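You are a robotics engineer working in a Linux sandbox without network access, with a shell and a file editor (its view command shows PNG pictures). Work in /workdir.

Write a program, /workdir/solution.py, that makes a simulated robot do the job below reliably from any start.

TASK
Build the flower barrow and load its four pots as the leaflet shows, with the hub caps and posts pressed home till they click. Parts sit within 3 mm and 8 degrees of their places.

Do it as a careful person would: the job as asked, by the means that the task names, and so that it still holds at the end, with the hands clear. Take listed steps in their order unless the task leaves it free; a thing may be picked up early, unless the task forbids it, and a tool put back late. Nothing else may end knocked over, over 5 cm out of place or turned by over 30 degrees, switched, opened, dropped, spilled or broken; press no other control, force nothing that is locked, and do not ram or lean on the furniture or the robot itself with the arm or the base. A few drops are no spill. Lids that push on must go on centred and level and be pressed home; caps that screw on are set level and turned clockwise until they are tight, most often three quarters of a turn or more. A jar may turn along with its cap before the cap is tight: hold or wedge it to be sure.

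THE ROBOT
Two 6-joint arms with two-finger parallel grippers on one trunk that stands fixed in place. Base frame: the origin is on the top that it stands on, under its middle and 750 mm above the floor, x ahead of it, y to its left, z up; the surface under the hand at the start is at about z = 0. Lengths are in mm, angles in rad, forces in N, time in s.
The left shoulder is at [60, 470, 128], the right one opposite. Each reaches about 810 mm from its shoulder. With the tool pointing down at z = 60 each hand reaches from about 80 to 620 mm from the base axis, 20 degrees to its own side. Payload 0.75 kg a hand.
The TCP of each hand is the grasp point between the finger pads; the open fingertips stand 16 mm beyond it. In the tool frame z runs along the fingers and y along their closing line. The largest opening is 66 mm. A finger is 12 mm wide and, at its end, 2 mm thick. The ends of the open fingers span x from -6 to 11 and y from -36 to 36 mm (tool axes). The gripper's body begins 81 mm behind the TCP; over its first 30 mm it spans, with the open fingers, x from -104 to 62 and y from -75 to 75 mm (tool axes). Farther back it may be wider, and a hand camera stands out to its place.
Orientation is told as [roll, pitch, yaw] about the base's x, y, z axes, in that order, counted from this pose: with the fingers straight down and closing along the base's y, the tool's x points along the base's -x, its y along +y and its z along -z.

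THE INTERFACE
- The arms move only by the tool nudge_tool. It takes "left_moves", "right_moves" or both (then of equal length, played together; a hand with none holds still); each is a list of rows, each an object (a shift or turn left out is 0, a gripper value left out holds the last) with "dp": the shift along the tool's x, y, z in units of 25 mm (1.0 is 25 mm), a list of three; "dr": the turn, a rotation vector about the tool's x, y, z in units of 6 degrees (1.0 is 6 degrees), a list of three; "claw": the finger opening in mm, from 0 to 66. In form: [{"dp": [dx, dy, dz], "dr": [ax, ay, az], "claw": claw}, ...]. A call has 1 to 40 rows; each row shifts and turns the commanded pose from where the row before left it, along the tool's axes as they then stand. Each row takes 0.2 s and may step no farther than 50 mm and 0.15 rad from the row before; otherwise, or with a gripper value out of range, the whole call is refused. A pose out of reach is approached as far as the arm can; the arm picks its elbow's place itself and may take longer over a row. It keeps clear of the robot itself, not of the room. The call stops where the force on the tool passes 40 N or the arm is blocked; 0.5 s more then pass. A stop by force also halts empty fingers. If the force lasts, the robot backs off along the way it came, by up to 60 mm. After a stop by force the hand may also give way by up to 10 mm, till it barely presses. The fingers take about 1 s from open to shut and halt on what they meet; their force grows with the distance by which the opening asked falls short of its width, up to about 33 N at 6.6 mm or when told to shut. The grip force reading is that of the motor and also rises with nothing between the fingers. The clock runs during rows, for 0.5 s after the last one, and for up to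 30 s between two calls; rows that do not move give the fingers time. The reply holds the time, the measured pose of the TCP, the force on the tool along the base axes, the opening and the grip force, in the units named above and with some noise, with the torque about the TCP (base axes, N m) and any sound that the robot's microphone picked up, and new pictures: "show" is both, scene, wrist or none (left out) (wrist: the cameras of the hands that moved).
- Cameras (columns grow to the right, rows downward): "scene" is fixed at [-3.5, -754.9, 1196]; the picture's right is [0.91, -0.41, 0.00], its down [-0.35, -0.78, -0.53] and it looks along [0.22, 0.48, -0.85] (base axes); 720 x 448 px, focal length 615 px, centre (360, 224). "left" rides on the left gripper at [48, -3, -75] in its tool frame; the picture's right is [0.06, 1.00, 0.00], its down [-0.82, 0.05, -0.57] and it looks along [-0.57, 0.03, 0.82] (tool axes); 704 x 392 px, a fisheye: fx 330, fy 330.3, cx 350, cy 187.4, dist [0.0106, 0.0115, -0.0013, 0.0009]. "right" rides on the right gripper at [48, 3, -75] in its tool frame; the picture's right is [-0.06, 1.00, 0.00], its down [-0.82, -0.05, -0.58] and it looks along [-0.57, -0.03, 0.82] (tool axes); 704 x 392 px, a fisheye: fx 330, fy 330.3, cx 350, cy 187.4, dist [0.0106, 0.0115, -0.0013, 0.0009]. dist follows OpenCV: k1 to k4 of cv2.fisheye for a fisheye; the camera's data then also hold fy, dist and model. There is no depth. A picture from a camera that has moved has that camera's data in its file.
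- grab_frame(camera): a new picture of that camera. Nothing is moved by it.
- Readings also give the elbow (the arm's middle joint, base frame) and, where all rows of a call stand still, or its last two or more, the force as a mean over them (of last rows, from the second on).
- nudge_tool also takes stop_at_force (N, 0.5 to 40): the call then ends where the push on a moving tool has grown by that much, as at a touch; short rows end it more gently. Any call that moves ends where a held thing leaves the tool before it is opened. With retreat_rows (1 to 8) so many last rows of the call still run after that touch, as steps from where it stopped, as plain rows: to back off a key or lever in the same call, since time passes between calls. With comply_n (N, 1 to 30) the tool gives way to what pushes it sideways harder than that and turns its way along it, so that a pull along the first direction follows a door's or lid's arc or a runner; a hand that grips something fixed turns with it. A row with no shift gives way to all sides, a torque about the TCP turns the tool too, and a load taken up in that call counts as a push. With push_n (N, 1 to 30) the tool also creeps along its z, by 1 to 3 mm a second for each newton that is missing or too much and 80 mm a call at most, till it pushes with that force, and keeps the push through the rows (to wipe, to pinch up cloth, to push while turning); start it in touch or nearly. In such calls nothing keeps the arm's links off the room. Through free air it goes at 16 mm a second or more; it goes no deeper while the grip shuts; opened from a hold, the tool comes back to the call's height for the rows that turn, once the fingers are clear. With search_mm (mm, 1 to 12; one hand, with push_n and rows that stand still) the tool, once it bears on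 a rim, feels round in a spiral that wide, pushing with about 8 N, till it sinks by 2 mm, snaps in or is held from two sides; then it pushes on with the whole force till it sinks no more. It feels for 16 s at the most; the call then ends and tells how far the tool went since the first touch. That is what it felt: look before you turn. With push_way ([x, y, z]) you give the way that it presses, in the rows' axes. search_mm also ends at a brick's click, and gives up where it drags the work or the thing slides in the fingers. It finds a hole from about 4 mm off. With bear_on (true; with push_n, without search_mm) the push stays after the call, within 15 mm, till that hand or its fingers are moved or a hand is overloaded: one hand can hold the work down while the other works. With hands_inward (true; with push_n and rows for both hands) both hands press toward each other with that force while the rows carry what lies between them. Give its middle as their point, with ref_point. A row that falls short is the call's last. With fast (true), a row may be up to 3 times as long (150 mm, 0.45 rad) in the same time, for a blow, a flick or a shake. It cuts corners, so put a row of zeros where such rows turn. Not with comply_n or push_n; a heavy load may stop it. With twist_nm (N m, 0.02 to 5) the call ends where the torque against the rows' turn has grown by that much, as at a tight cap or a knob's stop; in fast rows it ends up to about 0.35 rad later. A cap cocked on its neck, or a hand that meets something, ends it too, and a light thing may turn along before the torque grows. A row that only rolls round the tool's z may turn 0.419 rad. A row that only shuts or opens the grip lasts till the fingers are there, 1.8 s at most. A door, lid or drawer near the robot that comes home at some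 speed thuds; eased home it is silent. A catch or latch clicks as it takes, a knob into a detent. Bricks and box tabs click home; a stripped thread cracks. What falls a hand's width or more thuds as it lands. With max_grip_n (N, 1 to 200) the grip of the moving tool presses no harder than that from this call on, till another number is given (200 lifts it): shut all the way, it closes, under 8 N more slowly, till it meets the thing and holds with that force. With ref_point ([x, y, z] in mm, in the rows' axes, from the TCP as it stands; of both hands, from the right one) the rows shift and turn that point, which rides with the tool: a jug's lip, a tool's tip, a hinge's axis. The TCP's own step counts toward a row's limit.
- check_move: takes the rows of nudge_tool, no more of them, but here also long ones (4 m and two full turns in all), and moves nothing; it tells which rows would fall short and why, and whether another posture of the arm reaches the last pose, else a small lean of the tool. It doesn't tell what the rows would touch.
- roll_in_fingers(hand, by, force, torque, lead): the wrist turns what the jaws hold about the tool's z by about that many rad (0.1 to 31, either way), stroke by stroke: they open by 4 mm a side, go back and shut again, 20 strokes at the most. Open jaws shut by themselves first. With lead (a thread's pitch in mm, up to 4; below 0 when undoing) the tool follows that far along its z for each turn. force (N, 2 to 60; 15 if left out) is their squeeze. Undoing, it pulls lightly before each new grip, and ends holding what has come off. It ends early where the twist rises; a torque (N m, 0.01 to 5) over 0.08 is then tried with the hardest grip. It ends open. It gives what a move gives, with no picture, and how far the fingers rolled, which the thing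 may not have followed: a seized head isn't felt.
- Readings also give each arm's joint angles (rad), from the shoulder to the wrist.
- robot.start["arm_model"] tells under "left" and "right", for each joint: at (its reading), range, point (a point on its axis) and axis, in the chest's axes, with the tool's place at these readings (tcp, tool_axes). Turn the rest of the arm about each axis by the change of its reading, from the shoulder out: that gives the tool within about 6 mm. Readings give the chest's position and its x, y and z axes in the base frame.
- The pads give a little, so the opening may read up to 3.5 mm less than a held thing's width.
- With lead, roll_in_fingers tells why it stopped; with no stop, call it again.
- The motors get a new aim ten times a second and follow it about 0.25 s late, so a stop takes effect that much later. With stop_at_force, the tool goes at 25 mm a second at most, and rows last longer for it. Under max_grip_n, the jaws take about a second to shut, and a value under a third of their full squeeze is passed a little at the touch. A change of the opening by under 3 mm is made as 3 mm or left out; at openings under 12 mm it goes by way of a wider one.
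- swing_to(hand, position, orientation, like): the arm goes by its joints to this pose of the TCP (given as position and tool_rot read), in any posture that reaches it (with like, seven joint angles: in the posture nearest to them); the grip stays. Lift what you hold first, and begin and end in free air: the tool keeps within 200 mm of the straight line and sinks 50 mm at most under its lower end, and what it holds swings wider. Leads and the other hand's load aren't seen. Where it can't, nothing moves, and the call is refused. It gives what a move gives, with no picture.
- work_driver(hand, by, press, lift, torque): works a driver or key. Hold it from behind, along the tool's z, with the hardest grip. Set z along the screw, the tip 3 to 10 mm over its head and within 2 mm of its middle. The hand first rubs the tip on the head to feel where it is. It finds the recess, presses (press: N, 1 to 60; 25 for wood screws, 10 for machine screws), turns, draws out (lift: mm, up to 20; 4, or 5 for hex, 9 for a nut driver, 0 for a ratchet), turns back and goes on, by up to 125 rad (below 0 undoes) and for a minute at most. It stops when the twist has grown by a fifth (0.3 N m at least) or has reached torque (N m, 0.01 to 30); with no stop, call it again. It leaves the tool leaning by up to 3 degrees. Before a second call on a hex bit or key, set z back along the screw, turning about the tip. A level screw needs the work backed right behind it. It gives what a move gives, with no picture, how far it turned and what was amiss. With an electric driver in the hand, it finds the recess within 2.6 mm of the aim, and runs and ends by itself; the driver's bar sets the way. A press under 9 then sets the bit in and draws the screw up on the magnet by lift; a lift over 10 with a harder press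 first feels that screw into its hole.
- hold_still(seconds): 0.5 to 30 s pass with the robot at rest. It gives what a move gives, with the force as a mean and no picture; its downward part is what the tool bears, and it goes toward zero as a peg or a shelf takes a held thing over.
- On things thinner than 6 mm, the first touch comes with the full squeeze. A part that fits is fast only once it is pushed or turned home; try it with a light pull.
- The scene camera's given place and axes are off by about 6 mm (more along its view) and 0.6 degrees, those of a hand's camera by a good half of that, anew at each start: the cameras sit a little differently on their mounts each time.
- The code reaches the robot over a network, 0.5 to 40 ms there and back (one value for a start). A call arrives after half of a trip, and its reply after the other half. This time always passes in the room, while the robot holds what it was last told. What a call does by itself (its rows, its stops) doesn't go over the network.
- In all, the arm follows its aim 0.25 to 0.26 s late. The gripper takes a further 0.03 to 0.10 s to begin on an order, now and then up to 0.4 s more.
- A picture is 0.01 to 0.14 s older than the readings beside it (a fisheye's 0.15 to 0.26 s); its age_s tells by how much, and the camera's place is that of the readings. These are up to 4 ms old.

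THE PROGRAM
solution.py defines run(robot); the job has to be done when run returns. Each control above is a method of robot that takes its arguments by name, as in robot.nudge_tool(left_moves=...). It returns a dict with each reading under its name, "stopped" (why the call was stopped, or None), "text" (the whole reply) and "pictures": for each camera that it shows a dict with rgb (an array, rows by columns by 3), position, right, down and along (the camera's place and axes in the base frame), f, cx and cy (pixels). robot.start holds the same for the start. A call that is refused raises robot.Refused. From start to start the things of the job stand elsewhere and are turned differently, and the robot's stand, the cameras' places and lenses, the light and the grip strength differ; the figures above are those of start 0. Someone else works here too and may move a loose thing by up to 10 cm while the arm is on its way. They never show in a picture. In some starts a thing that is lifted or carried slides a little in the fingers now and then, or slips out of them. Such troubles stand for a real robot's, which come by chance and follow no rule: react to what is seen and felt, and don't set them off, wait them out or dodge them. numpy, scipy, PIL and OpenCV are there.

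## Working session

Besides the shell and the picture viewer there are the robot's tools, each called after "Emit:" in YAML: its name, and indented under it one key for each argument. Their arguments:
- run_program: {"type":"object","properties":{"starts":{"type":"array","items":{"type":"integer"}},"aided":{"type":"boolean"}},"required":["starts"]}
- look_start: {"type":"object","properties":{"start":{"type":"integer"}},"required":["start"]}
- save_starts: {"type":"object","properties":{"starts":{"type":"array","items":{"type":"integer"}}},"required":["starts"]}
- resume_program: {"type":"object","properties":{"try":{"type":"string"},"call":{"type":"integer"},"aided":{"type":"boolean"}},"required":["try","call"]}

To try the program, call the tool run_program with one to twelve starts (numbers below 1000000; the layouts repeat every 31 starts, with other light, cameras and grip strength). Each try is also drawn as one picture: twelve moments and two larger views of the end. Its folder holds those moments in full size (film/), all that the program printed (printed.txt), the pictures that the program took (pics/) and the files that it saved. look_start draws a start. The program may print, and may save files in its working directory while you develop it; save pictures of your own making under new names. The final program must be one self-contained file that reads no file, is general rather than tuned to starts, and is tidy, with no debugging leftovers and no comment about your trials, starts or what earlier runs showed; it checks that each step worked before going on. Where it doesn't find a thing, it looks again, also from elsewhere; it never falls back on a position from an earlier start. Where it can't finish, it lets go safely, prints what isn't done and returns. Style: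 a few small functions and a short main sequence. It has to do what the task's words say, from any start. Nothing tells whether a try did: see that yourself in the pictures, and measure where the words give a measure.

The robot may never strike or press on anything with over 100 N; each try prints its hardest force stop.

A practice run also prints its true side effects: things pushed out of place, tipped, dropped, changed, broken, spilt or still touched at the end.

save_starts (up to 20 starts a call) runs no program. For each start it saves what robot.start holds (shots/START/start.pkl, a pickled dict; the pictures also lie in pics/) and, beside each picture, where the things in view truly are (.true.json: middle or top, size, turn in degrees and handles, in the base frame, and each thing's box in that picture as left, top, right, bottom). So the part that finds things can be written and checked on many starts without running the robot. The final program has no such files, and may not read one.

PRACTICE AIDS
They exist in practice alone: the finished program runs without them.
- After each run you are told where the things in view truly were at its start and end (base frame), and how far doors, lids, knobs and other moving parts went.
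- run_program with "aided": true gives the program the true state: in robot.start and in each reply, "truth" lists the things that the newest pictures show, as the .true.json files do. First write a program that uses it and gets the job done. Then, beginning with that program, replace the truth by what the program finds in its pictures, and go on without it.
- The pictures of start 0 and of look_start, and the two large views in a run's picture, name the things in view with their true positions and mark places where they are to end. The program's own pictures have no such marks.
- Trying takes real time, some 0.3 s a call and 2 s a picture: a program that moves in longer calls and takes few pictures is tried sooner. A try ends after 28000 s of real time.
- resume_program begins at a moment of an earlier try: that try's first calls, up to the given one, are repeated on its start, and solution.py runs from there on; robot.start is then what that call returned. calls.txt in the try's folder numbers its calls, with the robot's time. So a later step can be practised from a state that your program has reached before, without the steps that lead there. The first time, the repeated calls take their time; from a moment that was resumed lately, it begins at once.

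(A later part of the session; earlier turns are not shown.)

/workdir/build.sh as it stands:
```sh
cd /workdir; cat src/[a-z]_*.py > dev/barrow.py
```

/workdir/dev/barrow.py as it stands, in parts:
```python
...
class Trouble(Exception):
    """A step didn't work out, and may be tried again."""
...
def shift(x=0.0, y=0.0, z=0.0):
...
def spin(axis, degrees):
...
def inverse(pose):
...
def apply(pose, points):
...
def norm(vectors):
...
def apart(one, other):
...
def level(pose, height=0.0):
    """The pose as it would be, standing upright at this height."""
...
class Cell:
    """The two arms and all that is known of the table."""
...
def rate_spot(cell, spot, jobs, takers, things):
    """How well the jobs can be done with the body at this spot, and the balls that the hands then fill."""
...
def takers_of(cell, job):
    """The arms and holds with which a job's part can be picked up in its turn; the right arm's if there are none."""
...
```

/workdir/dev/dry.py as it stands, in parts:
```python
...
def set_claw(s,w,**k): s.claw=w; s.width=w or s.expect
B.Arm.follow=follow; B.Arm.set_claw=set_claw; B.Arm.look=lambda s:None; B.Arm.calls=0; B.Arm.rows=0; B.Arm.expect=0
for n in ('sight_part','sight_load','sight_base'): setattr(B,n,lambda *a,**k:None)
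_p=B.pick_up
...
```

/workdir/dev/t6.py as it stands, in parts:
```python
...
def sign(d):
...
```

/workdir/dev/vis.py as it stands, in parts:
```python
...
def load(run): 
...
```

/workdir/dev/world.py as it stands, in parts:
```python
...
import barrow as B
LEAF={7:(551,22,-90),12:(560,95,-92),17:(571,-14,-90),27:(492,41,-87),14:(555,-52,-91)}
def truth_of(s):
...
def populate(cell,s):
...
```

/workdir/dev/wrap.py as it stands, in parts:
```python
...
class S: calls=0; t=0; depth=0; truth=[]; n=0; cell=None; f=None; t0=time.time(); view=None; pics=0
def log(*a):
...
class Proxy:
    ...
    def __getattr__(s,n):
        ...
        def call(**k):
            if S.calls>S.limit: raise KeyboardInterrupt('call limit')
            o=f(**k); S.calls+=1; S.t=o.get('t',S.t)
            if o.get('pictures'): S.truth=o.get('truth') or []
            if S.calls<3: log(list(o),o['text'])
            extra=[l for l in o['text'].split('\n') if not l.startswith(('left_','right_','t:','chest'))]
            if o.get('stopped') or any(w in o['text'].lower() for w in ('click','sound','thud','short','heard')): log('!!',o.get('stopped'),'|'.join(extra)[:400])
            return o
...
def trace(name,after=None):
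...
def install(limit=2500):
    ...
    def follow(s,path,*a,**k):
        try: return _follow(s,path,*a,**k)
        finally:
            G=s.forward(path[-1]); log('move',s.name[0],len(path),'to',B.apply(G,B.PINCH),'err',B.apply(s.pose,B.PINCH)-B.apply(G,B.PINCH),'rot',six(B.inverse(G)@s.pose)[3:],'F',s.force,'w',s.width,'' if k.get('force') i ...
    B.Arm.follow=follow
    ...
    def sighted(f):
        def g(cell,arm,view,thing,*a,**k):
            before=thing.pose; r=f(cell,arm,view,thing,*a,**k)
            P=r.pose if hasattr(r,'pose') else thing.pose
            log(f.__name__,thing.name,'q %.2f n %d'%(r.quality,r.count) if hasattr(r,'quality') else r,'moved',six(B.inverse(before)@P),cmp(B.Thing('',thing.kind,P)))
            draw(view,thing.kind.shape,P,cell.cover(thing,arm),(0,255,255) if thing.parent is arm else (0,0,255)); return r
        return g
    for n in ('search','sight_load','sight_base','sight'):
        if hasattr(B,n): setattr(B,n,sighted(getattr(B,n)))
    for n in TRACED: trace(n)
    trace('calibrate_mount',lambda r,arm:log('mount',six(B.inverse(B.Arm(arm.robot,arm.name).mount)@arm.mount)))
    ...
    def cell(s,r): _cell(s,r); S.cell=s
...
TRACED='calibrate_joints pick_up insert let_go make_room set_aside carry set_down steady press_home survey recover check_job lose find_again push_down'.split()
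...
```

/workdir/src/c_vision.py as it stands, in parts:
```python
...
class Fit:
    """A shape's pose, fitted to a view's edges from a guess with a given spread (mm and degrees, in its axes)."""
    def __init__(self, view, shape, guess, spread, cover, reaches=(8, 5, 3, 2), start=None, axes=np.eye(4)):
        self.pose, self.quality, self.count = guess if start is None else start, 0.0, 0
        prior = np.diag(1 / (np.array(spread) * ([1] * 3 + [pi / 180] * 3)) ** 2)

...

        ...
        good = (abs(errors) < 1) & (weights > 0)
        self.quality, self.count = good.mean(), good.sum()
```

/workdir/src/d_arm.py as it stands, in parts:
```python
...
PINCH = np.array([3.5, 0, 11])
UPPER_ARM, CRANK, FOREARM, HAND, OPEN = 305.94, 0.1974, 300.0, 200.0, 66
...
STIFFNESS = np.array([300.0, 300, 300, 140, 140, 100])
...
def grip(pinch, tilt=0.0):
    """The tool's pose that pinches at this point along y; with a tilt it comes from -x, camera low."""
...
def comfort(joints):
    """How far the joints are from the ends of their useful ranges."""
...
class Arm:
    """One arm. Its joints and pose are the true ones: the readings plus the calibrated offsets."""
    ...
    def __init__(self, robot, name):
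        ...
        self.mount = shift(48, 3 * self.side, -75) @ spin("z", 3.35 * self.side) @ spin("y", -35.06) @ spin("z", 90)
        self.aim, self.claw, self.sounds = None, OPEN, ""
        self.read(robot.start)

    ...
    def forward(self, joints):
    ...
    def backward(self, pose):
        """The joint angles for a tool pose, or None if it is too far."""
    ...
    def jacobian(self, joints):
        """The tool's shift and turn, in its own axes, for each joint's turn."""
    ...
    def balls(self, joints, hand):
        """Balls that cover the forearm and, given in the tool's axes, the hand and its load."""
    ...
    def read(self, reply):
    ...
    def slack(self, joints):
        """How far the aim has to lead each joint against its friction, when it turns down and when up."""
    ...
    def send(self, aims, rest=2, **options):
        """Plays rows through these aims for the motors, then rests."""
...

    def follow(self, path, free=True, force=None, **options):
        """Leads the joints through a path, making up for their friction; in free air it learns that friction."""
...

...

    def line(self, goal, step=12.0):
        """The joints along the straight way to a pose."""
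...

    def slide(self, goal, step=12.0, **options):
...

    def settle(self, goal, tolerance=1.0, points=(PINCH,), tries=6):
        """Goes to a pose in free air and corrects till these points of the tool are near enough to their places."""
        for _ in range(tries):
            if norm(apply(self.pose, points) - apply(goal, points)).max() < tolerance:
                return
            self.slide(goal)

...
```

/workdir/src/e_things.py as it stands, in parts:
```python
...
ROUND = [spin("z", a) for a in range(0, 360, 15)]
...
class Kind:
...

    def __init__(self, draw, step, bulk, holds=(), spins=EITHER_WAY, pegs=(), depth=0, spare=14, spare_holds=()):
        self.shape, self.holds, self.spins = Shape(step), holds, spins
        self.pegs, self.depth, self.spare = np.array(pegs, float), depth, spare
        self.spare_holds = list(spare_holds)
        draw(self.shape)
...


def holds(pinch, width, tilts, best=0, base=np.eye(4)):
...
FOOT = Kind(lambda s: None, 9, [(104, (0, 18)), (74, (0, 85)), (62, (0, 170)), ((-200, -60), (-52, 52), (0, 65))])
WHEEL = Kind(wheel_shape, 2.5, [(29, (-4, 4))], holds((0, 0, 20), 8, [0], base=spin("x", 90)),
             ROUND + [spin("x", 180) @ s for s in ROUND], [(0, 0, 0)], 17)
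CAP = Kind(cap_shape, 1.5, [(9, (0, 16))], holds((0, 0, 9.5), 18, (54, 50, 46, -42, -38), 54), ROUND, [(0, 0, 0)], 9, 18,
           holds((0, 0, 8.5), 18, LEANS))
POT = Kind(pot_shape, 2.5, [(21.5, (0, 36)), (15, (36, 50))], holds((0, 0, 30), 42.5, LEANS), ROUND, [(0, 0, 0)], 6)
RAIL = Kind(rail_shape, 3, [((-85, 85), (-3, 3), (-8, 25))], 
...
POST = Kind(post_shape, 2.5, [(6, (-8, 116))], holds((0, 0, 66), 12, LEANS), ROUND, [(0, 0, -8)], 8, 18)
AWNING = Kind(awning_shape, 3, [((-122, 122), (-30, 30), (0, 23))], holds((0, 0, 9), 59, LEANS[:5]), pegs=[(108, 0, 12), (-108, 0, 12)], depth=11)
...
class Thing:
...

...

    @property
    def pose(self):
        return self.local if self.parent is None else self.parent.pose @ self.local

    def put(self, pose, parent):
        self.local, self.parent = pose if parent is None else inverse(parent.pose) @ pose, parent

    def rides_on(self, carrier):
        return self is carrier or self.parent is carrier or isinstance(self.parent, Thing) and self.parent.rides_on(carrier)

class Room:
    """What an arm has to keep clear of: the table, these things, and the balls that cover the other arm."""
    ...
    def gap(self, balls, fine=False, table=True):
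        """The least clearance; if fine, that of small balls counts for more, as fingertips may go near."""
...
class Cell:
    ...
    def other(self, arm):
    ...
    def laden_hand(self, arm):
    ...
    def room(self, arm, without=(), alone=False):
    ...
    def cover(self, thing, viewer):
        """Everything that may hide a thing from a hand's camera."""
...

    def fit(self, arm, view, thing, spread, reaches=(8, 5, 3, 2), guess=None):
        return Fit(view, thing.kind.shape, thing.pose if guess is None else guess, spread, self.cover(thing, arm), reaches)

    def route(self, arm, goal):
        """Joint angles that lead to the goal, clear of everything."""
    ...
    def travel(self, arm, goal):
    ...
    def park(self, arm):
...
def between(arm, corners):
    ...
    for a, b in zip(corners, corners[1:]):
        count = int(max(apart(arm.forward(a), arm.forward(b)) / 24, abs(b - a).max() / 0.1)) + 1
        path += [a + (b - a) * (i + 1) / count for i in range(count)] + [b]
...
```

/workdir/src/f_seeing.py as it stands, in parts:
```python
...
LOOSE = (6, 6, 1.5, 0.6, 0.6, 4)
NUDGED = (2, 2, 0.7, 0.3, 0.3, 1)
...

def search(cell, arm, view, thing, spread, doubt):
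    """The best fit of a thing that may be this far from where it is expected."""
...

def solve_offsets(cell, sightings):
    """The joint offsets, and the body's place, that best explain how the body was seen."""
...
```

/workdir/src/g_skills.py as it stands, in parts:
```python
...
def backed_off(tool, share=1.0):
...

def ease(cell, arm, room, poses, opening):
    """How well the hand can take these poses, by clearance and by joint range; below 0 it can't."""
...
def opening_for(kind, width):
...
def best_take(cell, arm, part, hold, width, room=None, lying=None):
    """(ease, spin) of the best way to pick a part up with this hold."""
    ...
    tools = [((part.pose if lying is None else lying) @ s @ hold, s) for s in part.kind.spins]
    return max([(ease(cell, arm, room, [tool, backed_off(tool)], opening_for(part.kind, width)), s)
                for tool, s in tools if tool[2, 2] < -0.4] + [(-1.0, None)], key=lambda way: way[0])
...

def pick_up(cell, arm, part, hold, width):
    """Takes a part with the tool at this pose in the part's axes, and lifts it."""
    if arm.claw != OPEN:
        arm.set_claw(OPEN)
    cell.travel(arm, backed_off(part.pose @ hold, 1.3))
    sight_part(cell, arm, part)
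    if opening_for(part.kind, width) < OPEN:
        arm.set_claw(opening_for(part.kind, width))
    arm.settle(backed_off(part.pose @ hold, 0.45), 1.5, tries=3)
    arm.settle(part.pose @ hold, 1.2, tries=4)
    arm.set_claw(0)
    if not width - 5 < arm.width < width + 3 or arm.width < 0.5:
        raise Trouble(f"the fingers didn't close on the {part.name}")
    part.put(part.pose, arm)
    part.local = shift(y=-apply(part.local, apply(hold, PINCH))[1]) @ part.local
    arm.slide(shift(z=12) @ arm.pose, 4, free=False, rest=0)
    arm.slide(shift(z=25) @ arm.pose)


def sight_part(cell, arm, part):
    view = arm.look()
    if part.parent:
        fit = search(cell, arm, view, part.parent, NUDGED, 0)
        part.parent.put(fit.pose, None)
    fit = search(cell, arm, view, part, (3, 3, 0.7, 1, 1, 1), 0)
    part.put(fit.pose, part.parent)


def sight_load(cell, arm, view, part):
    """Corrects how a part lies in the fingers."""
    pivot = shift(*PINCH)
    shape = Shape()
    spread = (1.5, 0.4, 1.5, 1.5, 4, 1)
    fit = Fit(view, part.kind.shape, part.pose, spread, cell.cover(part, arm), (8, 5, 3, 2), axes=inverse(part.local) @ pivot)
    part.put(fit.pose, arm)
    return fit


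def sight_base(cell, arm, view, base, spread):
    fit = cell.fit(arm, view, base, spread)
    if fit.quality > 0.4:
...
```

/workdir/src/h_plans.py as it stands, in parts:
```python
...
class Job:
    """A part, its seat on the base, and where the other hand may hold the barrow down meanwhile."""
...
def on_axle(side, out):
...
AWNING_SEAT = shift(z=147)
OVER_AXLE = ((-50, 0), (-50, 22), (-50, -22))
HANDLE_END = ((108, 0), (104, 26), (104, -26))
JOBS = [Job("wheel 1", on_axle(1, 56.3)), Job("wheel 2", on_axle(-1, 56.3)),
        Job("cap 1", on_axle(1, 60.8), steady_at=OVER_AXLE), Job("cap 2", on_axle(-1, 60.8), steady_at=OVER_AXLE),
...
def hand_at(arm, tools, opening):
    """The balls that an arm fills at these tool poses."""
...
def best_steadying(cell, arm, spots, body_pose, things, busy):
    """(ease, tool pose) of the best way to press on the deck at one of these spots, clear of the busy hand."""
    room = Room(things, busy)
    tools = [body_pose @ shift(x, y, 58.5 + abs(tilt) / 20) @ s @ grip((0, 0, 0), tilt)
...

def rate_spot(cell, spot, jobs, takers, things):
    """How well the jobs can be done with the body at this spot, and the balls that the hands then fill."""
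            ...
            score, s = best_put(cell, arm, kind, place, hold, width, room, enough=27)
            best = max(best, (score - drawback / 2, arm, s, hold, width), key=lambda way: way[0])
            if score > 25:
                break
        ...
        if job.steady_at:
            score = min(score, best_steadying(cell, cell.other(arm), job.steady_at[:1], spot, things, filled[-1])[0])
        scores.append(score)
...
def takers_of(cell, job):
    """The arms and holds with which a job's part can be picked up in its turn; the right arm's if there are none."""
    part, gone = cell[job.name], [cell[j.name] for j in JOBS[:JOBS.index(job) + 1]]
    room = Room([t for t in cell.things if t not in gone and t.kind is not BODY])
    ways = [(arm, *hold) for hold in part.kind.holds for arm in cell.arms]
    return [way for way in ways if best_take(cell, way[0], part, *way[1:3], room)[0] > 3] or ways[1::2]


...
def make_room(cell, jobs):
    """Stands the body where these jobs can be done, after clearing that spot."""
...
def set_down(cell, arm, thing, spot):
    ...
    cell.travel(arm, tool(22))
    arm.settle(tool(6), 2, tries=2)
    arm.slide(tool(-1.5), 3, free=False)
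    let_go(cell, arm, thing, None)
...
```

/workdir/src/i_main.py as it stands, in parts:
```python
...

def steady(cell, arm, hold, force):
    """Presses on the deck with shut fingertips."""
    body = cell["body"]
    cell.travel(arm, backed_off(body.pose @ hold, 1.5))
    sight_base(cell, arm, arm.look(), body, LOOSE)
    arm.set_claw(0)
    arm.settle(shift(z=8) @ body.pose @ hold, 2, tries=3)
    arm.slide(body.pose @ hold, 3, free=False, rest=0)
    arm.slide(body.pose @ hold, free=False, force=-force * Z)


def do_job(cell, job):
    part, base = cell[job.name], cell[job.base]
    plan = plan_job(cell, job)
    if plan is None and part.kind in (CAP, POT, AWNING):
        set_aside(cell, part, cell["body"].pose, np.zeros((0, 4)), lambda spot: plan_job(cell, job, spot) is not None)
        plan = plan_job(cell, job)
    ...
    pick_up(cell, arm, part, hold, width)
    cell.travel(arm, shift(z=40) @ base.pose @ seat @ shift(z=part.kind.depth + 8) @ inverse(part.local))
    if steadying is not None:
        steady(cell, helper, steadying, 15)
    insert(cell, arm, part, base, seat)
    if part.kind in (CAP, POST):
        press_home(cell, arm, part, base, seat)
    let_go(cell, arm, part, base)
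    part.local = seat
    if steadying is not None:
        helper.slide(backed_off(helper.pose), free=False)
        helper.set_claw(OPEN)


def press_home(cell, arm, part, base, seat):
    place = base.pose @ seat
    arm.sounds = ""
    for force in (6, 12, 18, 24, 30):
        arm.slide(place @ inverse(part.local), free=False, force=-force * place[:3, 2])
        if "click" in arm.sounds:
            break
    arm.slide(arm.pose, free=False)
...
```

View /workdir/v/a.png

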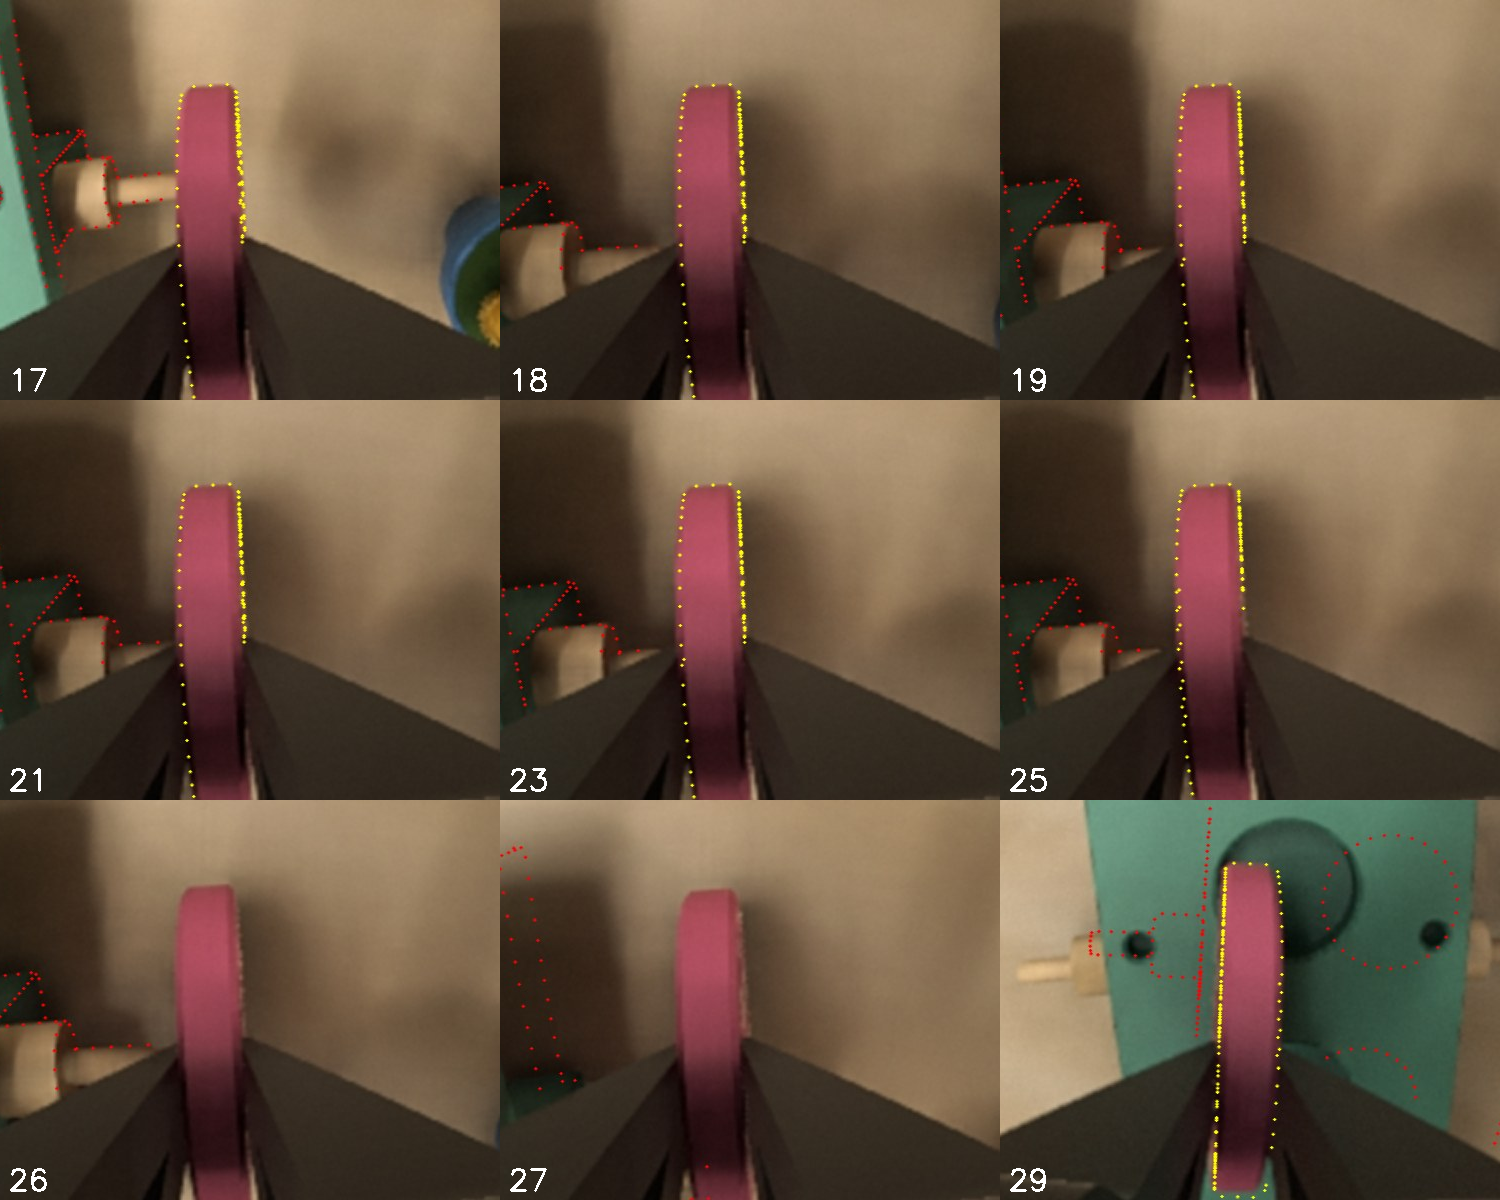

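```bash
cd /workdir; python - <<'E'
p='src/d_arm.py'; s=open(p).read()
a=s.index("    def follow(self"); b=s.index("    def line(self")
s=s[:a]+'''    def follow(self, path, free=True, **options):
        """Leads the joints through a path, making up for their friction; in free air it learns that friction."""
        aims, before = [], self.joints if free or self.wanted is None else self.wanted
        for joints in path:
            down, up = self.slack(joints)
            way = np.clip((joints - before) / 0.0006, -1, 1)
            lead = (up + down) / 2 + way * (up - down) / 2 - self.offsets
            aims += [self.forward(before + lead)] * (not aims) + [self.forward(joints + lead)]
            before = joints
        self.wanted = None
        self.send(aims, **options)
        if free:
            self.learnt += np.clip(before - self.joints, -0.012, 0.012) * np.array([0.45 - 0.2 * way, 0.45 + 0.2 * way])

    def strained(self, pose, force, point=PINCH):
        """The joint angles to aim for so as to press with this force at a point of the tool."""
        joints, push = self.backward(pose), force @ pose[:3, :3]
        if comfort(joints) < -0.07:
            raise Trouble(f"the {self.name} arm can't reach its work")
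        return joints + self.jacobian(joints).T @ np.concatenate([push, np.cross(point, push)]) / 1000 / STIFFNESS

    def press(self, steps, point=PINCH):
        """Goes through (pose, force) steps in touch with something."""
        path = [self.strained(pose, force, point) for pose, force in steps]
        self.follow(path, free=False)
        self.wanted = path[-1]

'''+s[b:]
s=s.replace('''self.aim, self.claw, self.sounds = None, OPEN, ""''','''self.aim, self.wanted, self.claw, self.sounds = None, None, OPEN, ""''')
s=s.replace('''    def settle(self, goal, tolerance=1.0, points=(PINCH,), tries=6):
        """Goes to a pose in free air and corrects till these points of the tool are near enough to their places."""
        for _ in range(tries):
            if norm(apply(self.pose, points) - apply(goal, points)).max() < tolerance:
''','''    def settle(self, goal, tolerance, tries=3, points=(PINCH,), lax=np.zeros(3)):
        """Goes to a pose in free air and corrects till these points are near their places; along lax it matters less."""
        for _ in range(tries):
            errors = apply(self.pose, points) - apply(goal, points)
            if norm(errors - 0.6 * np.outer(errors @ lax, lax)).max() < tolerance:
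''')
open(p,'w').write(s)

p='src/e_things.py'; s=open(p).read()
s=s.replace("arm.forward(b)) / 24, abs(b - a).max() / 0.1)","arm.forward(b)) / 32, abs(b - a).max() / 0.125)")
s=s.replace("holds((0, 0, 20), 8, [0], base","holds((0, 0, 17), 8, [0], base")
s=s.replace('''    def fit(self, arm, view, thing, spread, reaches=(8, 5, 3, 2), guess=None):
        return Fit(view, thing.kind.shape, thing.pose if guess is None else guess, spread, self.cover(thing, arm), reaches)

''','')
s=s.replace('''    def rides_on(self''','''    @property
    def root(self):
        return self.parent.root if isinstance(self.parent, Thing) else self

    def rides_on(self''')
open(p,'w').write(s)

p='src/c_vision.py'; s=open(p).read()
s=s.replace("self.pose, self.quality, self.count = guess if start is None else start, 0.0, 0","self.pose, self.quality, self.count, self.shown = guess if start is None else start, 0.0, 0, 0")
s=s.replace("self.quality, self.count = good.mean(), good.sum()","self.quality, self.count, self.shown = good.mean(), good.sum(), len(good)")
open(p,'w').write(s)

p='src/f_seeing.py'; s=open(p).read()
a=s.index("def search("); b=s.index("def solve_offsets")
s=s[:a]+'''def best_fit(view, shape, guess, spread, cover, starts=(), axes=np.eye(4)):
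    """Fits a shape near the guess and, unless that is clearly right, from these other starts as well."""
    def merit(fit):
        return fit.quality ** 2 * fit.count

    best = max((Fit(view, shape, guess, spread, cover, reaches, None, axes) for reaches in ((3, 2), (8, 5, 3, 2))), key=merit)
    if best.quality < 0.7 and len(starts):
        rough = max((Fit(view, shape, start, spread, cover, (12, 8, 5, 3), None, axes) for start in starts), key=merit)
        wide = Fit(view, shape, rough.pose, spread, cover, (3, 2), None, axes)
        if merit(wide) > 1.3 * merit(best):
            return wide
    return best


def search(cell, arm, view, thing, spread, doubt=0):
    """The best fit of a thing that may be this far from where it is expected."""
    pace = 0.05 * apart(view.pose, thing.pose)
    steps = np.arange(-(doubt // pace), doubt // pace + 1) * pace
    starts = [shift(x, y) @ thing.pose for x, y in product(steps, steps)] * (doubt > 0)
    return best_fit(view, thing.kind.shape, thing.pose, spread, cell.cover(thing, arm), starts)


def sight(cell, arm, view, thing, spread, doubt=0, alone=False):
    """Corrects where a thing stands, along with what carries it unless alone; tells whether it was seen."""
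    fit = search(cell, arm, view, thing, spread, doubt)
    if fit.quality < 0.5 or fit.count < 15:
        return False
    moved = thing if alone else thing.root
    moved.put(fit.pose @ inverse(thing.pose) @ moved.pose, moved.parent)
    return True


def sight_load(cell, arm, view, part, spread=(1.5, 0.4, 1.5, 1.5, 4, 1)):
    """Corrects how a part lies in the fingers; tells whether it was seen."""
    pinch = inverse(part.local) @ shift(*PINCH)
    starts = [part.pose @ pinch @ shift(x, 0, z) @ spin("y", a) @ inverse(pinch) for x, z, a in product((-4, 0, 4), (0, 4), (-12, 0, 12))]
    fit = best_fit(view, part.kind.shape, part.pose, spread, cell.cover(part, arm), starts, pinch)
    if fit.quality < 0.5 or fit.count < 12:
        return False
    part.put(fit.pose, arm)
    return True


'''+s[b:]
open(p,'w').write(s)

p='src/g_skills.py'; s=open(p).read()
s=s.replace('''def ease(cell''','''def eyeing(tool):
    """The pose from which the camera sees what the fingers are to take."""
    return shift(z=20) @ tool @ shift(16, 0, -45)


def ease(cell''')
s=s.replace("[tool, backed_off(tool)], opening_for","[tool, backed_off(tool, 0.5), eyeing(tool)], opening_for")
a=s.index("def pick_up")
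s=s[:a]+'''def pick_up(cell, arm, part, hold, width):
    """Takes a part with the tool at this pose in the part's axes, and lifts it."""
    if arm.claw != OPEN:
        arm.set_claw(OPEN)
    part.root.local = level(part.root.pose)
    cell.travel(arm, eyeing(part.pose @ hold))
    view = arm.look()
    if part.parent:
        sight(cell, arm, view, part.parent, LOOSE)
    if not sight(cell, arm, view, part, (4, 4, 1, 1, 1, 2), 10, alone=True):
        raise Trouble(f"the {part.name} isn't where it was")
    if opening_for(part.kind, width) < OPEN:
        arm.set_claw(opening_for(part.kind, width))
    arm.settle(backed_off(part.pose @ hold, 0.45), 2, 2, lax=Z)
    arm.settle(part.pose @ hold, 1.6, 3)
    arm.set_claw(0)
    if not max(0.5, width - 5) < arm.width < width + 4:
        raise Trouble(f"the fingers didn't close on the {part.name}")
    part.put(part.pose, arm)
    part.local = shift(y=-apply(part.local, apply(hold, PINCH))[1]) @ part.local
    arm.slide(shift(z=14) @ arm.pose, 4, free=False, rest=0)
    arm.slide(shift(z=25) @ arm.pose)


class Fitting:
    """A held part on its way into its seat on a base."""

    def __init__(self, cell, arm, part, base, seat):
        self.cell, self.arm, self.part, self.base, self.seat = cell, arm, part, base, seat
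        self.kind, self.misses = part.kind, []

    @property
    def inward(self):
        return -(self.base.pose @ self.seat)[:3, 2]

    @property
    def pegs(self):
        return apply(self.part.local, self.kind.pegs)

    def tool(self, out, aside=(0, 0), skew=0.0):
        """The tool's pose with the part so far out of its seat."""
        return self.base.pose @ self.seat @ shift(*aside, out) @ spin("z", skew) @ inverse(self.part.local)

    def offsets(self):
        """Where the pegs are, in the seat's axes, from where they belong."""
        return apply(inverse(self.base.pose @ self.seat) @ self.part.pose, self.kind.pegs) - self.kind.pegs

    def look(self, spread, doubt=0):
        view = self.arm.look()
        sight_load(self.cell, self.arm, view, self.part)
        return sight(self.cell, self.arm, view, self.base, spread, doubt)

    def likeliest(self):
        """Where the hole most likely is, given where the pegs have missed it."""
        grid = np.array(list(product(np.arange(-3, 3.1, 0.3), repeat=2)))
        odds = np.exp(-norm(grid) ** 2 / 3)
        for miss in self.misses:
            odds *= 1 - 0.7 * np.exp(-norm(grid - miss) ** 2 / 1.5)
        return grid[odds.argmax()]

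    def peck(self, force):
        """Sets the pegs on their holes, presses and wiggles; tells whether they went in."""
        arm, depth, aside = self.arm, self.kind.depth, self.likeliest()
        arm.settle(self.tool(depth + 4, aside), 1.5, 2, self.pegs, self.inward)
        self.look(NUDGED)
        arm.settle(self.tool(depth + 2.5, aside), 0.9, 4, self.pegs, self.inward)
        touch, push = self.tool(depth - 2, aside), force * self.inward
        arm.press([(self.tool(depth + 0.5, aside), 0 * push)] + [(touch, k * push) for k in (0, 0.3, 0.6, 1)], self.pegs.mean(0))
        tried = self.offsets()[:, :2].mean(0)
        if self.offsets()[:, 2].max() > depth - 4:
            skew = 1.2 * (len(self.kind.pegs) > 1)
            angles = np.arange(1, 13) * pi / 4
            arm.press([(self.tool(depth - 2, aside + 1.5 * np.array([cos(a), sin(a)]), skew * sin(a * 1.5)), push) for a in angles]
                      + [(touch, push)], self.pegs.mean(0))
        self.look(NUDGED)
        if self.offsets()[:, 2].max() < depth - 3.5:
            return True
        self.misses.append(tried)
        arm.slide(self.tool(depth + 5, aside), 4, free=False)
        return False

    def push_home(self, forces):
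        """Pushes the part in, ever harder, till it clicks; tells whether it did."""
        self.arm.sounds = ""
        for force in forces:
            offsets = self.offsets()
            aside, out = offsets[:, :2].mean(0).clip(-1, 1), offsets[:, 2].mean()
            self.arm.press([(self.tool(max(0, out - k), aside), force * self.inward) for k in np.arange(2, max(out, 0) + 5, 3)], self.pegs.mean(0))
            if "click" in self.arm.sounds:
                break
        self.arm.press([(self.arm.pose, self.inward)], self.pegs.mean(0))
        return "click" in self.arm.sounds


def insert(cell, arm, part, base, seat):
    """Brings a held part into its seat."""
    fitting, kind = Fitting(cell, arm, part, base, seat), part.kind
    base.root.local = level(base.root.pose)
    for _ in range(4):
        cell.travel(arm, shift(z=35) @ fitting.tool(kind.depth + 8, (0, 75 * (kind is AWNING) * np.sign((arm.shoulder - base.pose[:3, 3]) @ (base.pose @ seat)[:3, 1]))))
        if not fitting.look(LOOSE, 15):
            raise Trouble(f"the {base.name} isn't where it was")
        if kind is AWNING:
            arm.slide(fitting.tool(kind.depth + 25))
        if any(fitting.peck(kind.push) for _ in range(3)):
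            fitting.push_home((10, 15, 20, 25, 30) if kind in (CAP, POST) else [kind.push / 2])
            fitting.look(NUDGED)
            return
    raise Trouble(f"the {part.name} didn't go in")


def let_go(cell, arm, part, parent):
    part.put(part.pose, parent)
    arm.set_claw(min(OPEN, arm.width + 7))
    arm.slide(backed_off(arm.pose, 0.5), 6, free=False, rest=0)
    arm.slide(backed_off(arm.pose, 0.8))


'''
open(p,'w').write(s)

p='src/e_things.py'; s=open(p).read()
s=s.replace("depth=0, spare=14, spare_holds=()):","depth=0, spare=14, spare_holds=(), push=7):").replace("        self.spare_holds = list","        self.push = push\n        self.spare_holds = list")
s=s.replace("LEANS), ROUND, [(0, 0, 0)], 6)","LEANS), ROUND, [(0, 0, 0)], 6, push=2)")
open(p,'w').write(s)

p='src/h_plans.py'; s=open(p).read()
s=s.replace('''JOBS = [Job("wheel 1", on_axle(1, 56.3)), Job("wheel 2", on_axle(-1, 56.3)),''','''NEAR_AXLE = ((0, 0), (50, 0), (108, 0))
JOBS = [Job("wheel 1", on_axle(1, 56.3), steady_at=NEAR_AXLE), Job("wheel 2", on_axle(-1, 56.3), steady_at=NEAR_AXLE),''')
s=s.replace("OVER_AXLE = ((-50, 0), (-50, 22), (-50, -22))","OVER_AXLE = ((-50, 0), (-50, 22), (-50, -22), (0, 0))")
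a=s.index("    room = Room(things, busy)"); b=s.index("def rate_spot")
s=s[:a]+'''    room, best = Room(things, busy), (-1.0, None)
    for (x, y), tilt, s in product(spots, (0, 15, -15, 30, -30), ROUND[::3]):
        tool = body_pose @ shift(x, y, 58.5 + abs(tilt) / 20) @ s @ grip((0, 0, 0), tilt)
        score = ease(cell, arm, room, [tool, backed_off(tool)], 0)
        best = max(best, (score * (1 - abs(x - spots[0][0]) / 300), tool), key=lambda way: way[0])
        if best[0] > 24:
            break
    return best


'''+s[b:]
s=s.replace("job.steady_at[:1], spot","job.steady_at, spot")
s=s.replace('''can be picked up in its turn; the right arm's if there are none."""''','''can be picked up in its turn, if need be after moving it."""''')
s=s.replace('''    ways = [(arm, *hold) for hold in part.kind.holds for arm in cell.arms]
    return [way for way in ways if best_take(cell, way[0], part, *way[1:3], room)[0] > 3] or ways[1::2]
''','''    ways = [(arm, hold, width, drawback + 30 * (best_take(cell, arm, part, hold, width, room)[0] < 3))
            for hold, width, drawback in part.kind.holds for arm in cell.arms]
    return sorted((way for way in ways if way[3] < 30 or part.parent is None), key=lambda way: way[3])
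''')
s=s.replace("(score - drawback / 2, arm, s, hold, width), key=lambda way: way[0])\n            if score > 25:","(score * (1 - drawback / 80), arm, s, hold, width), key=lambda way: way[0])\n            if best[0] > 25 * (1 - drawback / 80):")
s=s.replace("    arm.settle(tool(6), 2, tries=2)\n    arm.slide(tool(-1.5), 3, free=False)","    arm.settle(tool(6), 2.5, 2)\n    arm.slide(tool(-1.5), 3, free=False)")
open(p,'w').write(s)

p='src/i_main.py'; s=open(p).read()
a=s.index("def steady"); b=s.index("def do_job")
s=s[:a]+'''def steady(cell, arm, hold, force):
    """Presses on the deck with shut fingertips."""
    body = cell["body"]
    if cell.room(arm).gap(hand_at(arm, [body.pose @ hold, backed_off(body.pose @ hold, 1.5)], OPEN), table=False) < 30:
        pass
    if arm.claw != OPEN:
        arm.set_claw(OPEN)
    cell.travel(arm, backed_off(body.pose @ hold, 1.5))
    if not sight(cell, arm, arm.look(), body, LOOSE, 15):
        raise Trouble("the body isn't where it was")
    arm.set_claw(0)
    arm.settle(shift(z=8) @ body.pose @ hold, 2.5, 2)
    arm.press([(shift(z=z) @ body.pose @ hold, -k * force * Z) for z, k in ((4, 0), (1, 0), (0, 0.2), (0, 0.6), (0, 1))])


'''+s[b:]
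s=s.replace('''    if cell.room(arm).gap(hand_at(arm, [body.pose @ hold, backed_off(body.pose @ hold, 1.5)], OPEN), table=False) < 30:
        pass
''','''    other = cell.other(arm)
    busy = Room([], other.balls(other.joints, cell.laden_hand(other)))
    if busy.gap(hand_at(arm, [body.pose @ hold, backed_off(body.pose @ hold, 1.5)], OPEN), table=False) < 40:
        cell.park(other)
''')
a=s.index("    cell.travel(arm, shift(z=40)"); 
s=s[:a]+'''    if steadying is not None:
        steady(cell, helper, steadying, 24 if part.kind is CAP else 16)
    insert(cell, arm, part, base, seat)
    let_go(cell, arm, part, base)
    part.local = seat
    sight(cell, arm, arm.look(), part, (2, 2, 2, 2, 2, 2), alone=True)
    if steadying is not None:
        cell.park(arm)
        helper.press([(helper.pose, 0 * Z)])
        helper.slide(backed_off(helper.pose), free=False)


def build(cell, jobs=JOBS):
    make_room(cell, jobs)
    for job in jobs:
        do_job(cell, job)
    for arm in cell.arms:
        cell.park(arm)
'''
open(p,'w').write(s)

p='dev/dry.py'; s=open(p).read()
s=s.replace("for n in ('sight_part','sight_load','sight_base'): setattr(B,n,lambda *a,**k:None)","for n in ('sight','sight_load'): setattr(B,n,lambda *a,**k:True)\nB.Arm.strained=lambda s,pose,*a:s.backward(pose)\nB.Fitting.offsets=lambda s:np.zeros((1,3))")
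open(p,'w').write(s)
p='dev/wrap.py'; s=open(p).read()
s=s.replace("for n in ('search','sight_load','sight_base','sight'):","for n in ('search','sight_load'):")
s=s.replace("    for n in TRACED: trace(n)","""    _bf=B.best_fit
    def bf(*a,**k): S.fit=_bf(*a,**k); return S.fit
    B.best_fit=bf
    _press=B.Arm.press
    def press(s,steps,*a):
        s.goal=steps[-1]
        try: _press(s,steps,*a)
        finally: s.goal=None
        if S.fitting and S.fitting.arm is s and S.fitting.part.parent is s: log('   offsets',*S.fitting.offsets())
    B.Arm.press=press; S.fitting=None
    for n in ('peck','push_home','look'):
        def mk(n,f):
            def g(s,*a):
                S.fitting=s
                if n!='look': log(n,*a,s.likeliest()); S.depth+=1
                try: r=f(s,*a); log('   ->',n,r,'offsets',*s.offsets()); return r
                finally: S.depth-=n!='look'
            return g
        setattr(B.Fitting,n,mk(n,getattr(B.Fitting,n)))
    for n in TRACED: trace(n)""")
s=s.replace("G=s.forward(path[-1]); log(","g=getattr(s,'goal',None); G=g[0] if g else s.forward(path[-1]); log(").replace("'' if k.get('force') is None else 'push %s'%k['force'])","'push %s'%g[1] if g else '')")
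s=s.replace("""            P=r.pose if hasattr(r,'pose') else thing.pose
            log(f.__name__,thing.name,'q %.2f n %d'%(r.quality,r.count) if hasattr(r,'quality') else r,""","""            P=S.fit.pose
            log(f.__name__,thing.name,'q %.2f n %d'%(S.fit.quality,S.fit.count),""")
s=s.replace("if S.calls<3: log(list(o),o['text'])\n            ","").replace("'left_','right_','t:','chest'","'left_','right_','t:','chest','left joints','right joints'")
open(p,'w').write(s)
p='dev/world.py'; s=open(p).read()
s=s.replace("14:(555,-52,-91)}","14:(555,-52,-91),25:(589,47,-93)}")
open(p,'w').write(s)
E
sh build.sh; cd dev; (timeout 570 python dry.py $(seq 0 2 30) > /tmp/d0.txt 2>&1 &  timeout 570 python dry.py $(seq 1 2 30) > /tmp/d1.txt 2>&1; wait); cat /tmp/d0.txt /tmp/d1.txt | sort -n
```

```text
0 11s FAIL there is no room to work on the barrow @make_room 
1 9s FAIL there is no room to work on the barrow @make_room 
2 10s FAIL there is no room to work on the barrow @make_room 
3 11s FAIL there is no room to work on the barrow @make_room 
4 14s FAIL there is no room to work on the barrow @make_room 
5 4s FAIL there is no room to work on the barrow @make_room 
6 10s FAIL there is no room to work on the barrow @make_room 
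7 10s FAIL there is no room to work on the barrow @make_room 
8 14s FAIL there is no room to work on the barrow @make_room 
9 4s FAIL there is no room to work on the barrow @make_room 
10 16s FAIL there is no room to work on the barrow @make_room 
11 19s FAIL there is no room to work on the barrow @make_room 
12 20s FAIL there is no room to work on the barrow @make_room 
13 10s FAIL there is no room to work on the barrow @make_room 
14 11s FAIL there is no room to work on the barrow @make_room 
15 7s FAIL there is no room to work on the barrow @make_room 
16 10s FAIL there is no room to work on the barrow @make_room 
17 11s FAIL there is no room to work on the barrow @make_room 
18 16s FAIL there is no room to work on the barrow @make_room 
19 14s FAIL there is no room to work on the barrow @make_room 
20 11s FAIL there is no room to work on the barrow @make_room 
21 17s FAIL there is no room to work on the barrow @make_room 
22 9s FAIL there is no room to work on the barrow @make_room 
23 7s FAIL there is no room to work on the barrow @make_room 
24 8s FAIL there is no room to work on the barrow @make_room 
25 15s FAIL there is no room to work on the barrow @make_room 
26 13s FAIL there is no room to work on the barrow @make_room 
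27 2s FAIL there is no room to work on the barrow @make_room 
28 19s FAIL there is no room to work on the barrow @make_room 
29 8s FAIL there is no room to work on the barrow @make_room 
30 9s FAIL there is no room to work on the barrow @make_room 
```

```bash
cd /workdir/dev; cat > d2.py <<'E'
import os; os.environ['OMP_NUM_THREADS']='1'
import sys,pickle,numpy as np,barrow as B,world
class R: pass
s=int(sys.argv[1]); r=R(); r.start=pickle.load(open(f'/workdir/shots/{s}/start.pkl','rb')); cell=B.Cell(r); world.populate(cell,s)
takers={j.name:B.takers_of(cell,j) for j in B.JOBS}
print({k:[(w[0].name[0],round(w[3])) for w in v][:4] for k,v in takers.items()})
things=[t for t in cell.things if t.kind not in (B.BODY,B.POT,B.CAP,B.AWNING)]
for spot in eval(sys.argv[2]):
    P=B.shift(*spot[:2])@B.spin('z',spot[2])
    print(spot,[round(B.rate_spot(cell,P,[j],takers,things)[0]/1.5) for j in B.JOBS])
E
python d2.py 0 "[(230,10,0),(230,30,0),(230,10,180),(230,30,180),(200,20,0),(200,20,180),(260,20,15),(260,20,-15)]";  python d2.py 27 "[(230,10,0),(230,30,0),(230,10,180),(230,30,180),(200,20,0),(200,20,180),(260,20,15),(260,20,-15)]"
```

```text
{'wheel 1': [('l', 0)], 'wheel 2': [('l', 0)], 'cap 1': [('r', 0), ('r', 1), ('r', 2), ('r', 18)], 'cap 2': [('r', 0), ('r', 1), ('r', 2), ('r', 18)], 'white pot': [('r', 0), ('r', 2), ('r', 2), ('r', 5)], 'blue pot': [('r', 0), ('r', 2), ('r', 2), ('r', 5)], 'yellow pot': [('r', 0), ('r', 2), ('r', 2), ('r', 5)], 'purple pot': [('r', 0), ('r', 2), ('r', 2), ('r', 5)], 'rail 1': [('l', 0), ('l', 2), ('l', 2), ('l', 6)], 'rail 2': [('l', 6), ('l', 6), ('l', 8), ('l', 8)], 'post 1': [('l', 0), ('l', 2), ('l', 2), ('l', 5)], 'post 2': [('l', 0), ('l', 2), ('l', 2), ('l', 5)], 'awning': [('r', 0), ('r', 2), ('r', 2), ('r', 5)], 'sign': [('l',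 0), ('l', 2), ('l', 2), ('l', 5)]}
(230, 10, 0) [-66, -66, 12, 19, 32, 32, 32, 27, 32, 29, 25, 28, 28, 27]
(230, 30, 0) [-66, -66, 12, 19, 32, 32, 28, 27, 32, 29, 25, 27, 26, 27]
(230, 10, 180) [-66, -66, 22, 14, 28, 32, 32, 32, 32, 29, 28, 32, 28, 27]
(230, 30, 180) [-66, -66, 22, 14, 27, 29, 32, 32, 32, 29, 26, 32, 26, 27]
(200, 20, 0) [-66, -66, 10, 19, 32, 32, 32, 29, 32, 29, 27, 29, 27, 27]
(200, 20, 180) [-66, -66, 21, 13, 30, 32, 32, 32, 32, 29, 30, 32, 27, 27]
(260, 20, 15) [-66, -66, 8, 23, 32, 32, 27, 27, 32, 29, 26, 27, 25, 25]
(260, 20, -15) [-66, -66, 14, 15, 32, 31, 30, 27, 32, 29, 26, 25, 20, 30]
{'wheel 1': [], 'wheel 2': [('l', 0)], 'cap 1': [('r', 0), ('r', 1), ('r', 2), ('r', 18)], 'cap 2': [('l', 0), ('r', 0), ('l', 1), ('r', 1)], 'white pot': [('r', 0), ('l', 2), ('r', 2), ('l', 2)], 'blue pot': [('r', 0), ('r', 2), ('r', 2), ('l', 5)], 'yellow pot': [('r', 0), ('r', 2), ('r', 2), ('r', 5)], 'purple pot': [('l', 30), ('r', 30), ('l', 32), ('r', 32)], 'rail 1': [('l', 0), ('l', 2), ('l', 2), ('l', 6)], 'rail 2': [('l', 6), ('l', 6), ('l', 8), ('l', 8)], 'post 1': [('l', 0), ('l', 2), ('l', 2), ('l', 5)], 'post 2': [('l', 0), ('l', 2), ('l', 2), ('l', 5)], 'awning': [('r', 0), ('r', 2), ('r', 2), ('r', 5)], 'sign': [('l', 2), ('l', 2), ('l', 5), ('l', 5)]}
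(230, 10, 0) [-66, -66, 12, 19, 32, 32, 32, 20, 32, 29, 24, 28, 28, 27]
(230, 30, 0) [-66, -66, 12, 19, 32, 32, 28, 20, 32, 29, 25, 27, 26, 29]
(230, 10, 180) [-66, -66, 22, 22, 28, 32, 32, 20, 32, 29, 28, 32, 28, 27]
(230, 30, 180) [-66, -66, 22, 22, 30, 29, 32, 20, 32, 29, 26, 32, 26, 29]
(200, 20, 0) [-66, -66, 12, 19, 32, 32, 32, 20, 32, 29, 27, 29, 27, 28]
(200, 20, 180) [-66, -66, 21, 21, 30, 32, 32, 20, 32, 29, 30, 32, 27, 28]
(260, 20, 15) [-66, -66, 10, 23, 32, 32, 27, 20, 32, 29, 24, 27, 25, 25]
(260, 20, -15) [-66, -66, 14, 15, 32, 31, 30, 17, 32, 29, 26, 25, 20, 30]
```

```bash
cd /workdir; sed -i 's/holds((0, 0, 17), 8, \[0\], base/holds((0, 0, 20), 8, [0], base/' src/e_things.py; sh build.sh; cd dev; (timeout 570 python dry.py $(seq 0 2 30) > /tmp/d0.txt 2>&1 &  timeout 570 python dry.py $(seq 1 2 30) > /tmp/d1.txt 2>&1; wait); cat /tmp/d0.txt /tmp/d1.txt | sort -n
```

```text
0 12s FAIL the right arm finds no clear way @do_job>insert>travel>route L:body ->(230,-10,-14) R:cap1 ->(170,-190,0) L:cap1 R:cap2
1 10s FAIL the right arm finds no clear way @do_job>insert>travel>route L:body ->(210,-10,-14) L:cap1 R:cap2
2 10s FAIL the right arm finds no clear way @do_job>insert>travel>route R:yellowpot ->(120,-215,0) R:body ->(250,10,165) R:cap1
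3 13s OK L:cap2 L:bluepot R:awning ->(245,-165,-60) L:awning L:sign
4 11s OK R:body ->(230,-10,0) L:cap1 L:sign
5 18s OK R:cap1 ->(195,-340,45) R:bluepot ->(420,-290,0) R:body ->(190,-50,-30) R:cap1 ->(195,-165,29) L:cap1 R:sign
6 12s OK R:cap1 ->(170,-215,-105) R:body ->(250,30,180) R:cap2 ->(270,-190,0) L:cap2 L:sign
7 12s OK R:body ->(290,-10,180) L:cap2 L:sign
8 12s OK R:cap2 ->(195,-215,-75) R:body ->(230,-10,-165) L:cap2 L:sign
9 19s FAIL the right arm finds no clear way @do_job>insert>travel>route L:body ->(210,-10,-14) R:cap1 ->(270,-240,0) L:cap1 R:cap2
10 9s FAIL the left arm finds no clear way @do_job>insert>travel>route L:cap1
11 12s OK R:body ->(250,30,180) R:cap1 ->(270,-265,-59) L:cap2 L:bluepot L:sign
12 12s OK R:whitepot ->(220,-215,-59) R:bluepot ->(445,-265,0) L:body ->(270,10,180) L:cap2 L:sign
13 10s FAIL the right arm finds no clear way @do_job>insert>travel>route L:body ->(210,10,-14) R:cap1 ->(245,-240,-150) L:cap1 R:cap2
14 10s FAIL the left arm finds no clear way @do_job>insert>travel>route L:body ->(250,30,180) L:cap2
15 11s FAIL the right arm finds no clear way @do_job>insert>travel>route R:body ->(290,-30,165) R:cap1
16 10s OK L:body ->(250,30,180) R:cap2 ->(245,-240,0) L:cap2 L:sign
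17 11s OK R:purplepot ->(195,-290,0) R:body ->(250,30,180) L:cap2 L:sign
18 12s OK R:bluepot ->(245,-290,-59) R:body ->(270,10,180) L:cap2 L:sign
19 12s OK R:awning ->(120,-165,0) R:cap2 ->(320,-215,0) L:cap2 L:sign
20 15s OK R:awning ->(370,-340,90) R:cap2 ->(270,-215,-165) L:cap2 L:whitepot R:awning ->(245,-165,119) L:awning L:sign
21 11s OK R:body ->(270,-10,180) L:cap2 L:sign
22 10s FAIL the right arm finds no clear way @do_job>insert>travel>route R:bluepot ->(270,-290,-75) R:purplepot ->(195,-215,0) L:body ->(250,30,180) R:cap1
23 11s OK R:bluepot ->(320,-240,0) R:yellowpot ->(245,-165,-29) L:body ->(210,-30,-14) L:cap1 L:sign
24 11s FAIL the right arm finds no clear way @do_job>insert>travel>route R:bluepot ->(495,-290,-120) R:body ->(210,10,150) R:cap1
25 10s FAIL the right arm finds no clear way @do_job>insert>travel>route L:body ->(210,-10,-14) R:cap1 ->(245,-240,0) L:cap1 R:cap2
26 7s FAIL the left arm finds no clear way @do_job>insert>travel>route R:yellowpot ->(145,-315,-45) R:body ->(250,-10,180) L:cap2
27 2s FAIL there is no room to work on the barrow @make_room 
28 10s FAIL the left arm finds no clear way @do_job>insert>travel>route R:cap1 ->(220,-265,0) L:cap1
29 10s OK L:body ->(230,10,-150) R:cap2 ->(320,-190,-119) L:cap2 L:sign
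30 10s FAIL the right arm finds no clear way @do_job>insert>travel>route L:body ->(210,-10,-14) R:cap1 ->(145,-265,0) L:cap1 R:cap2
```

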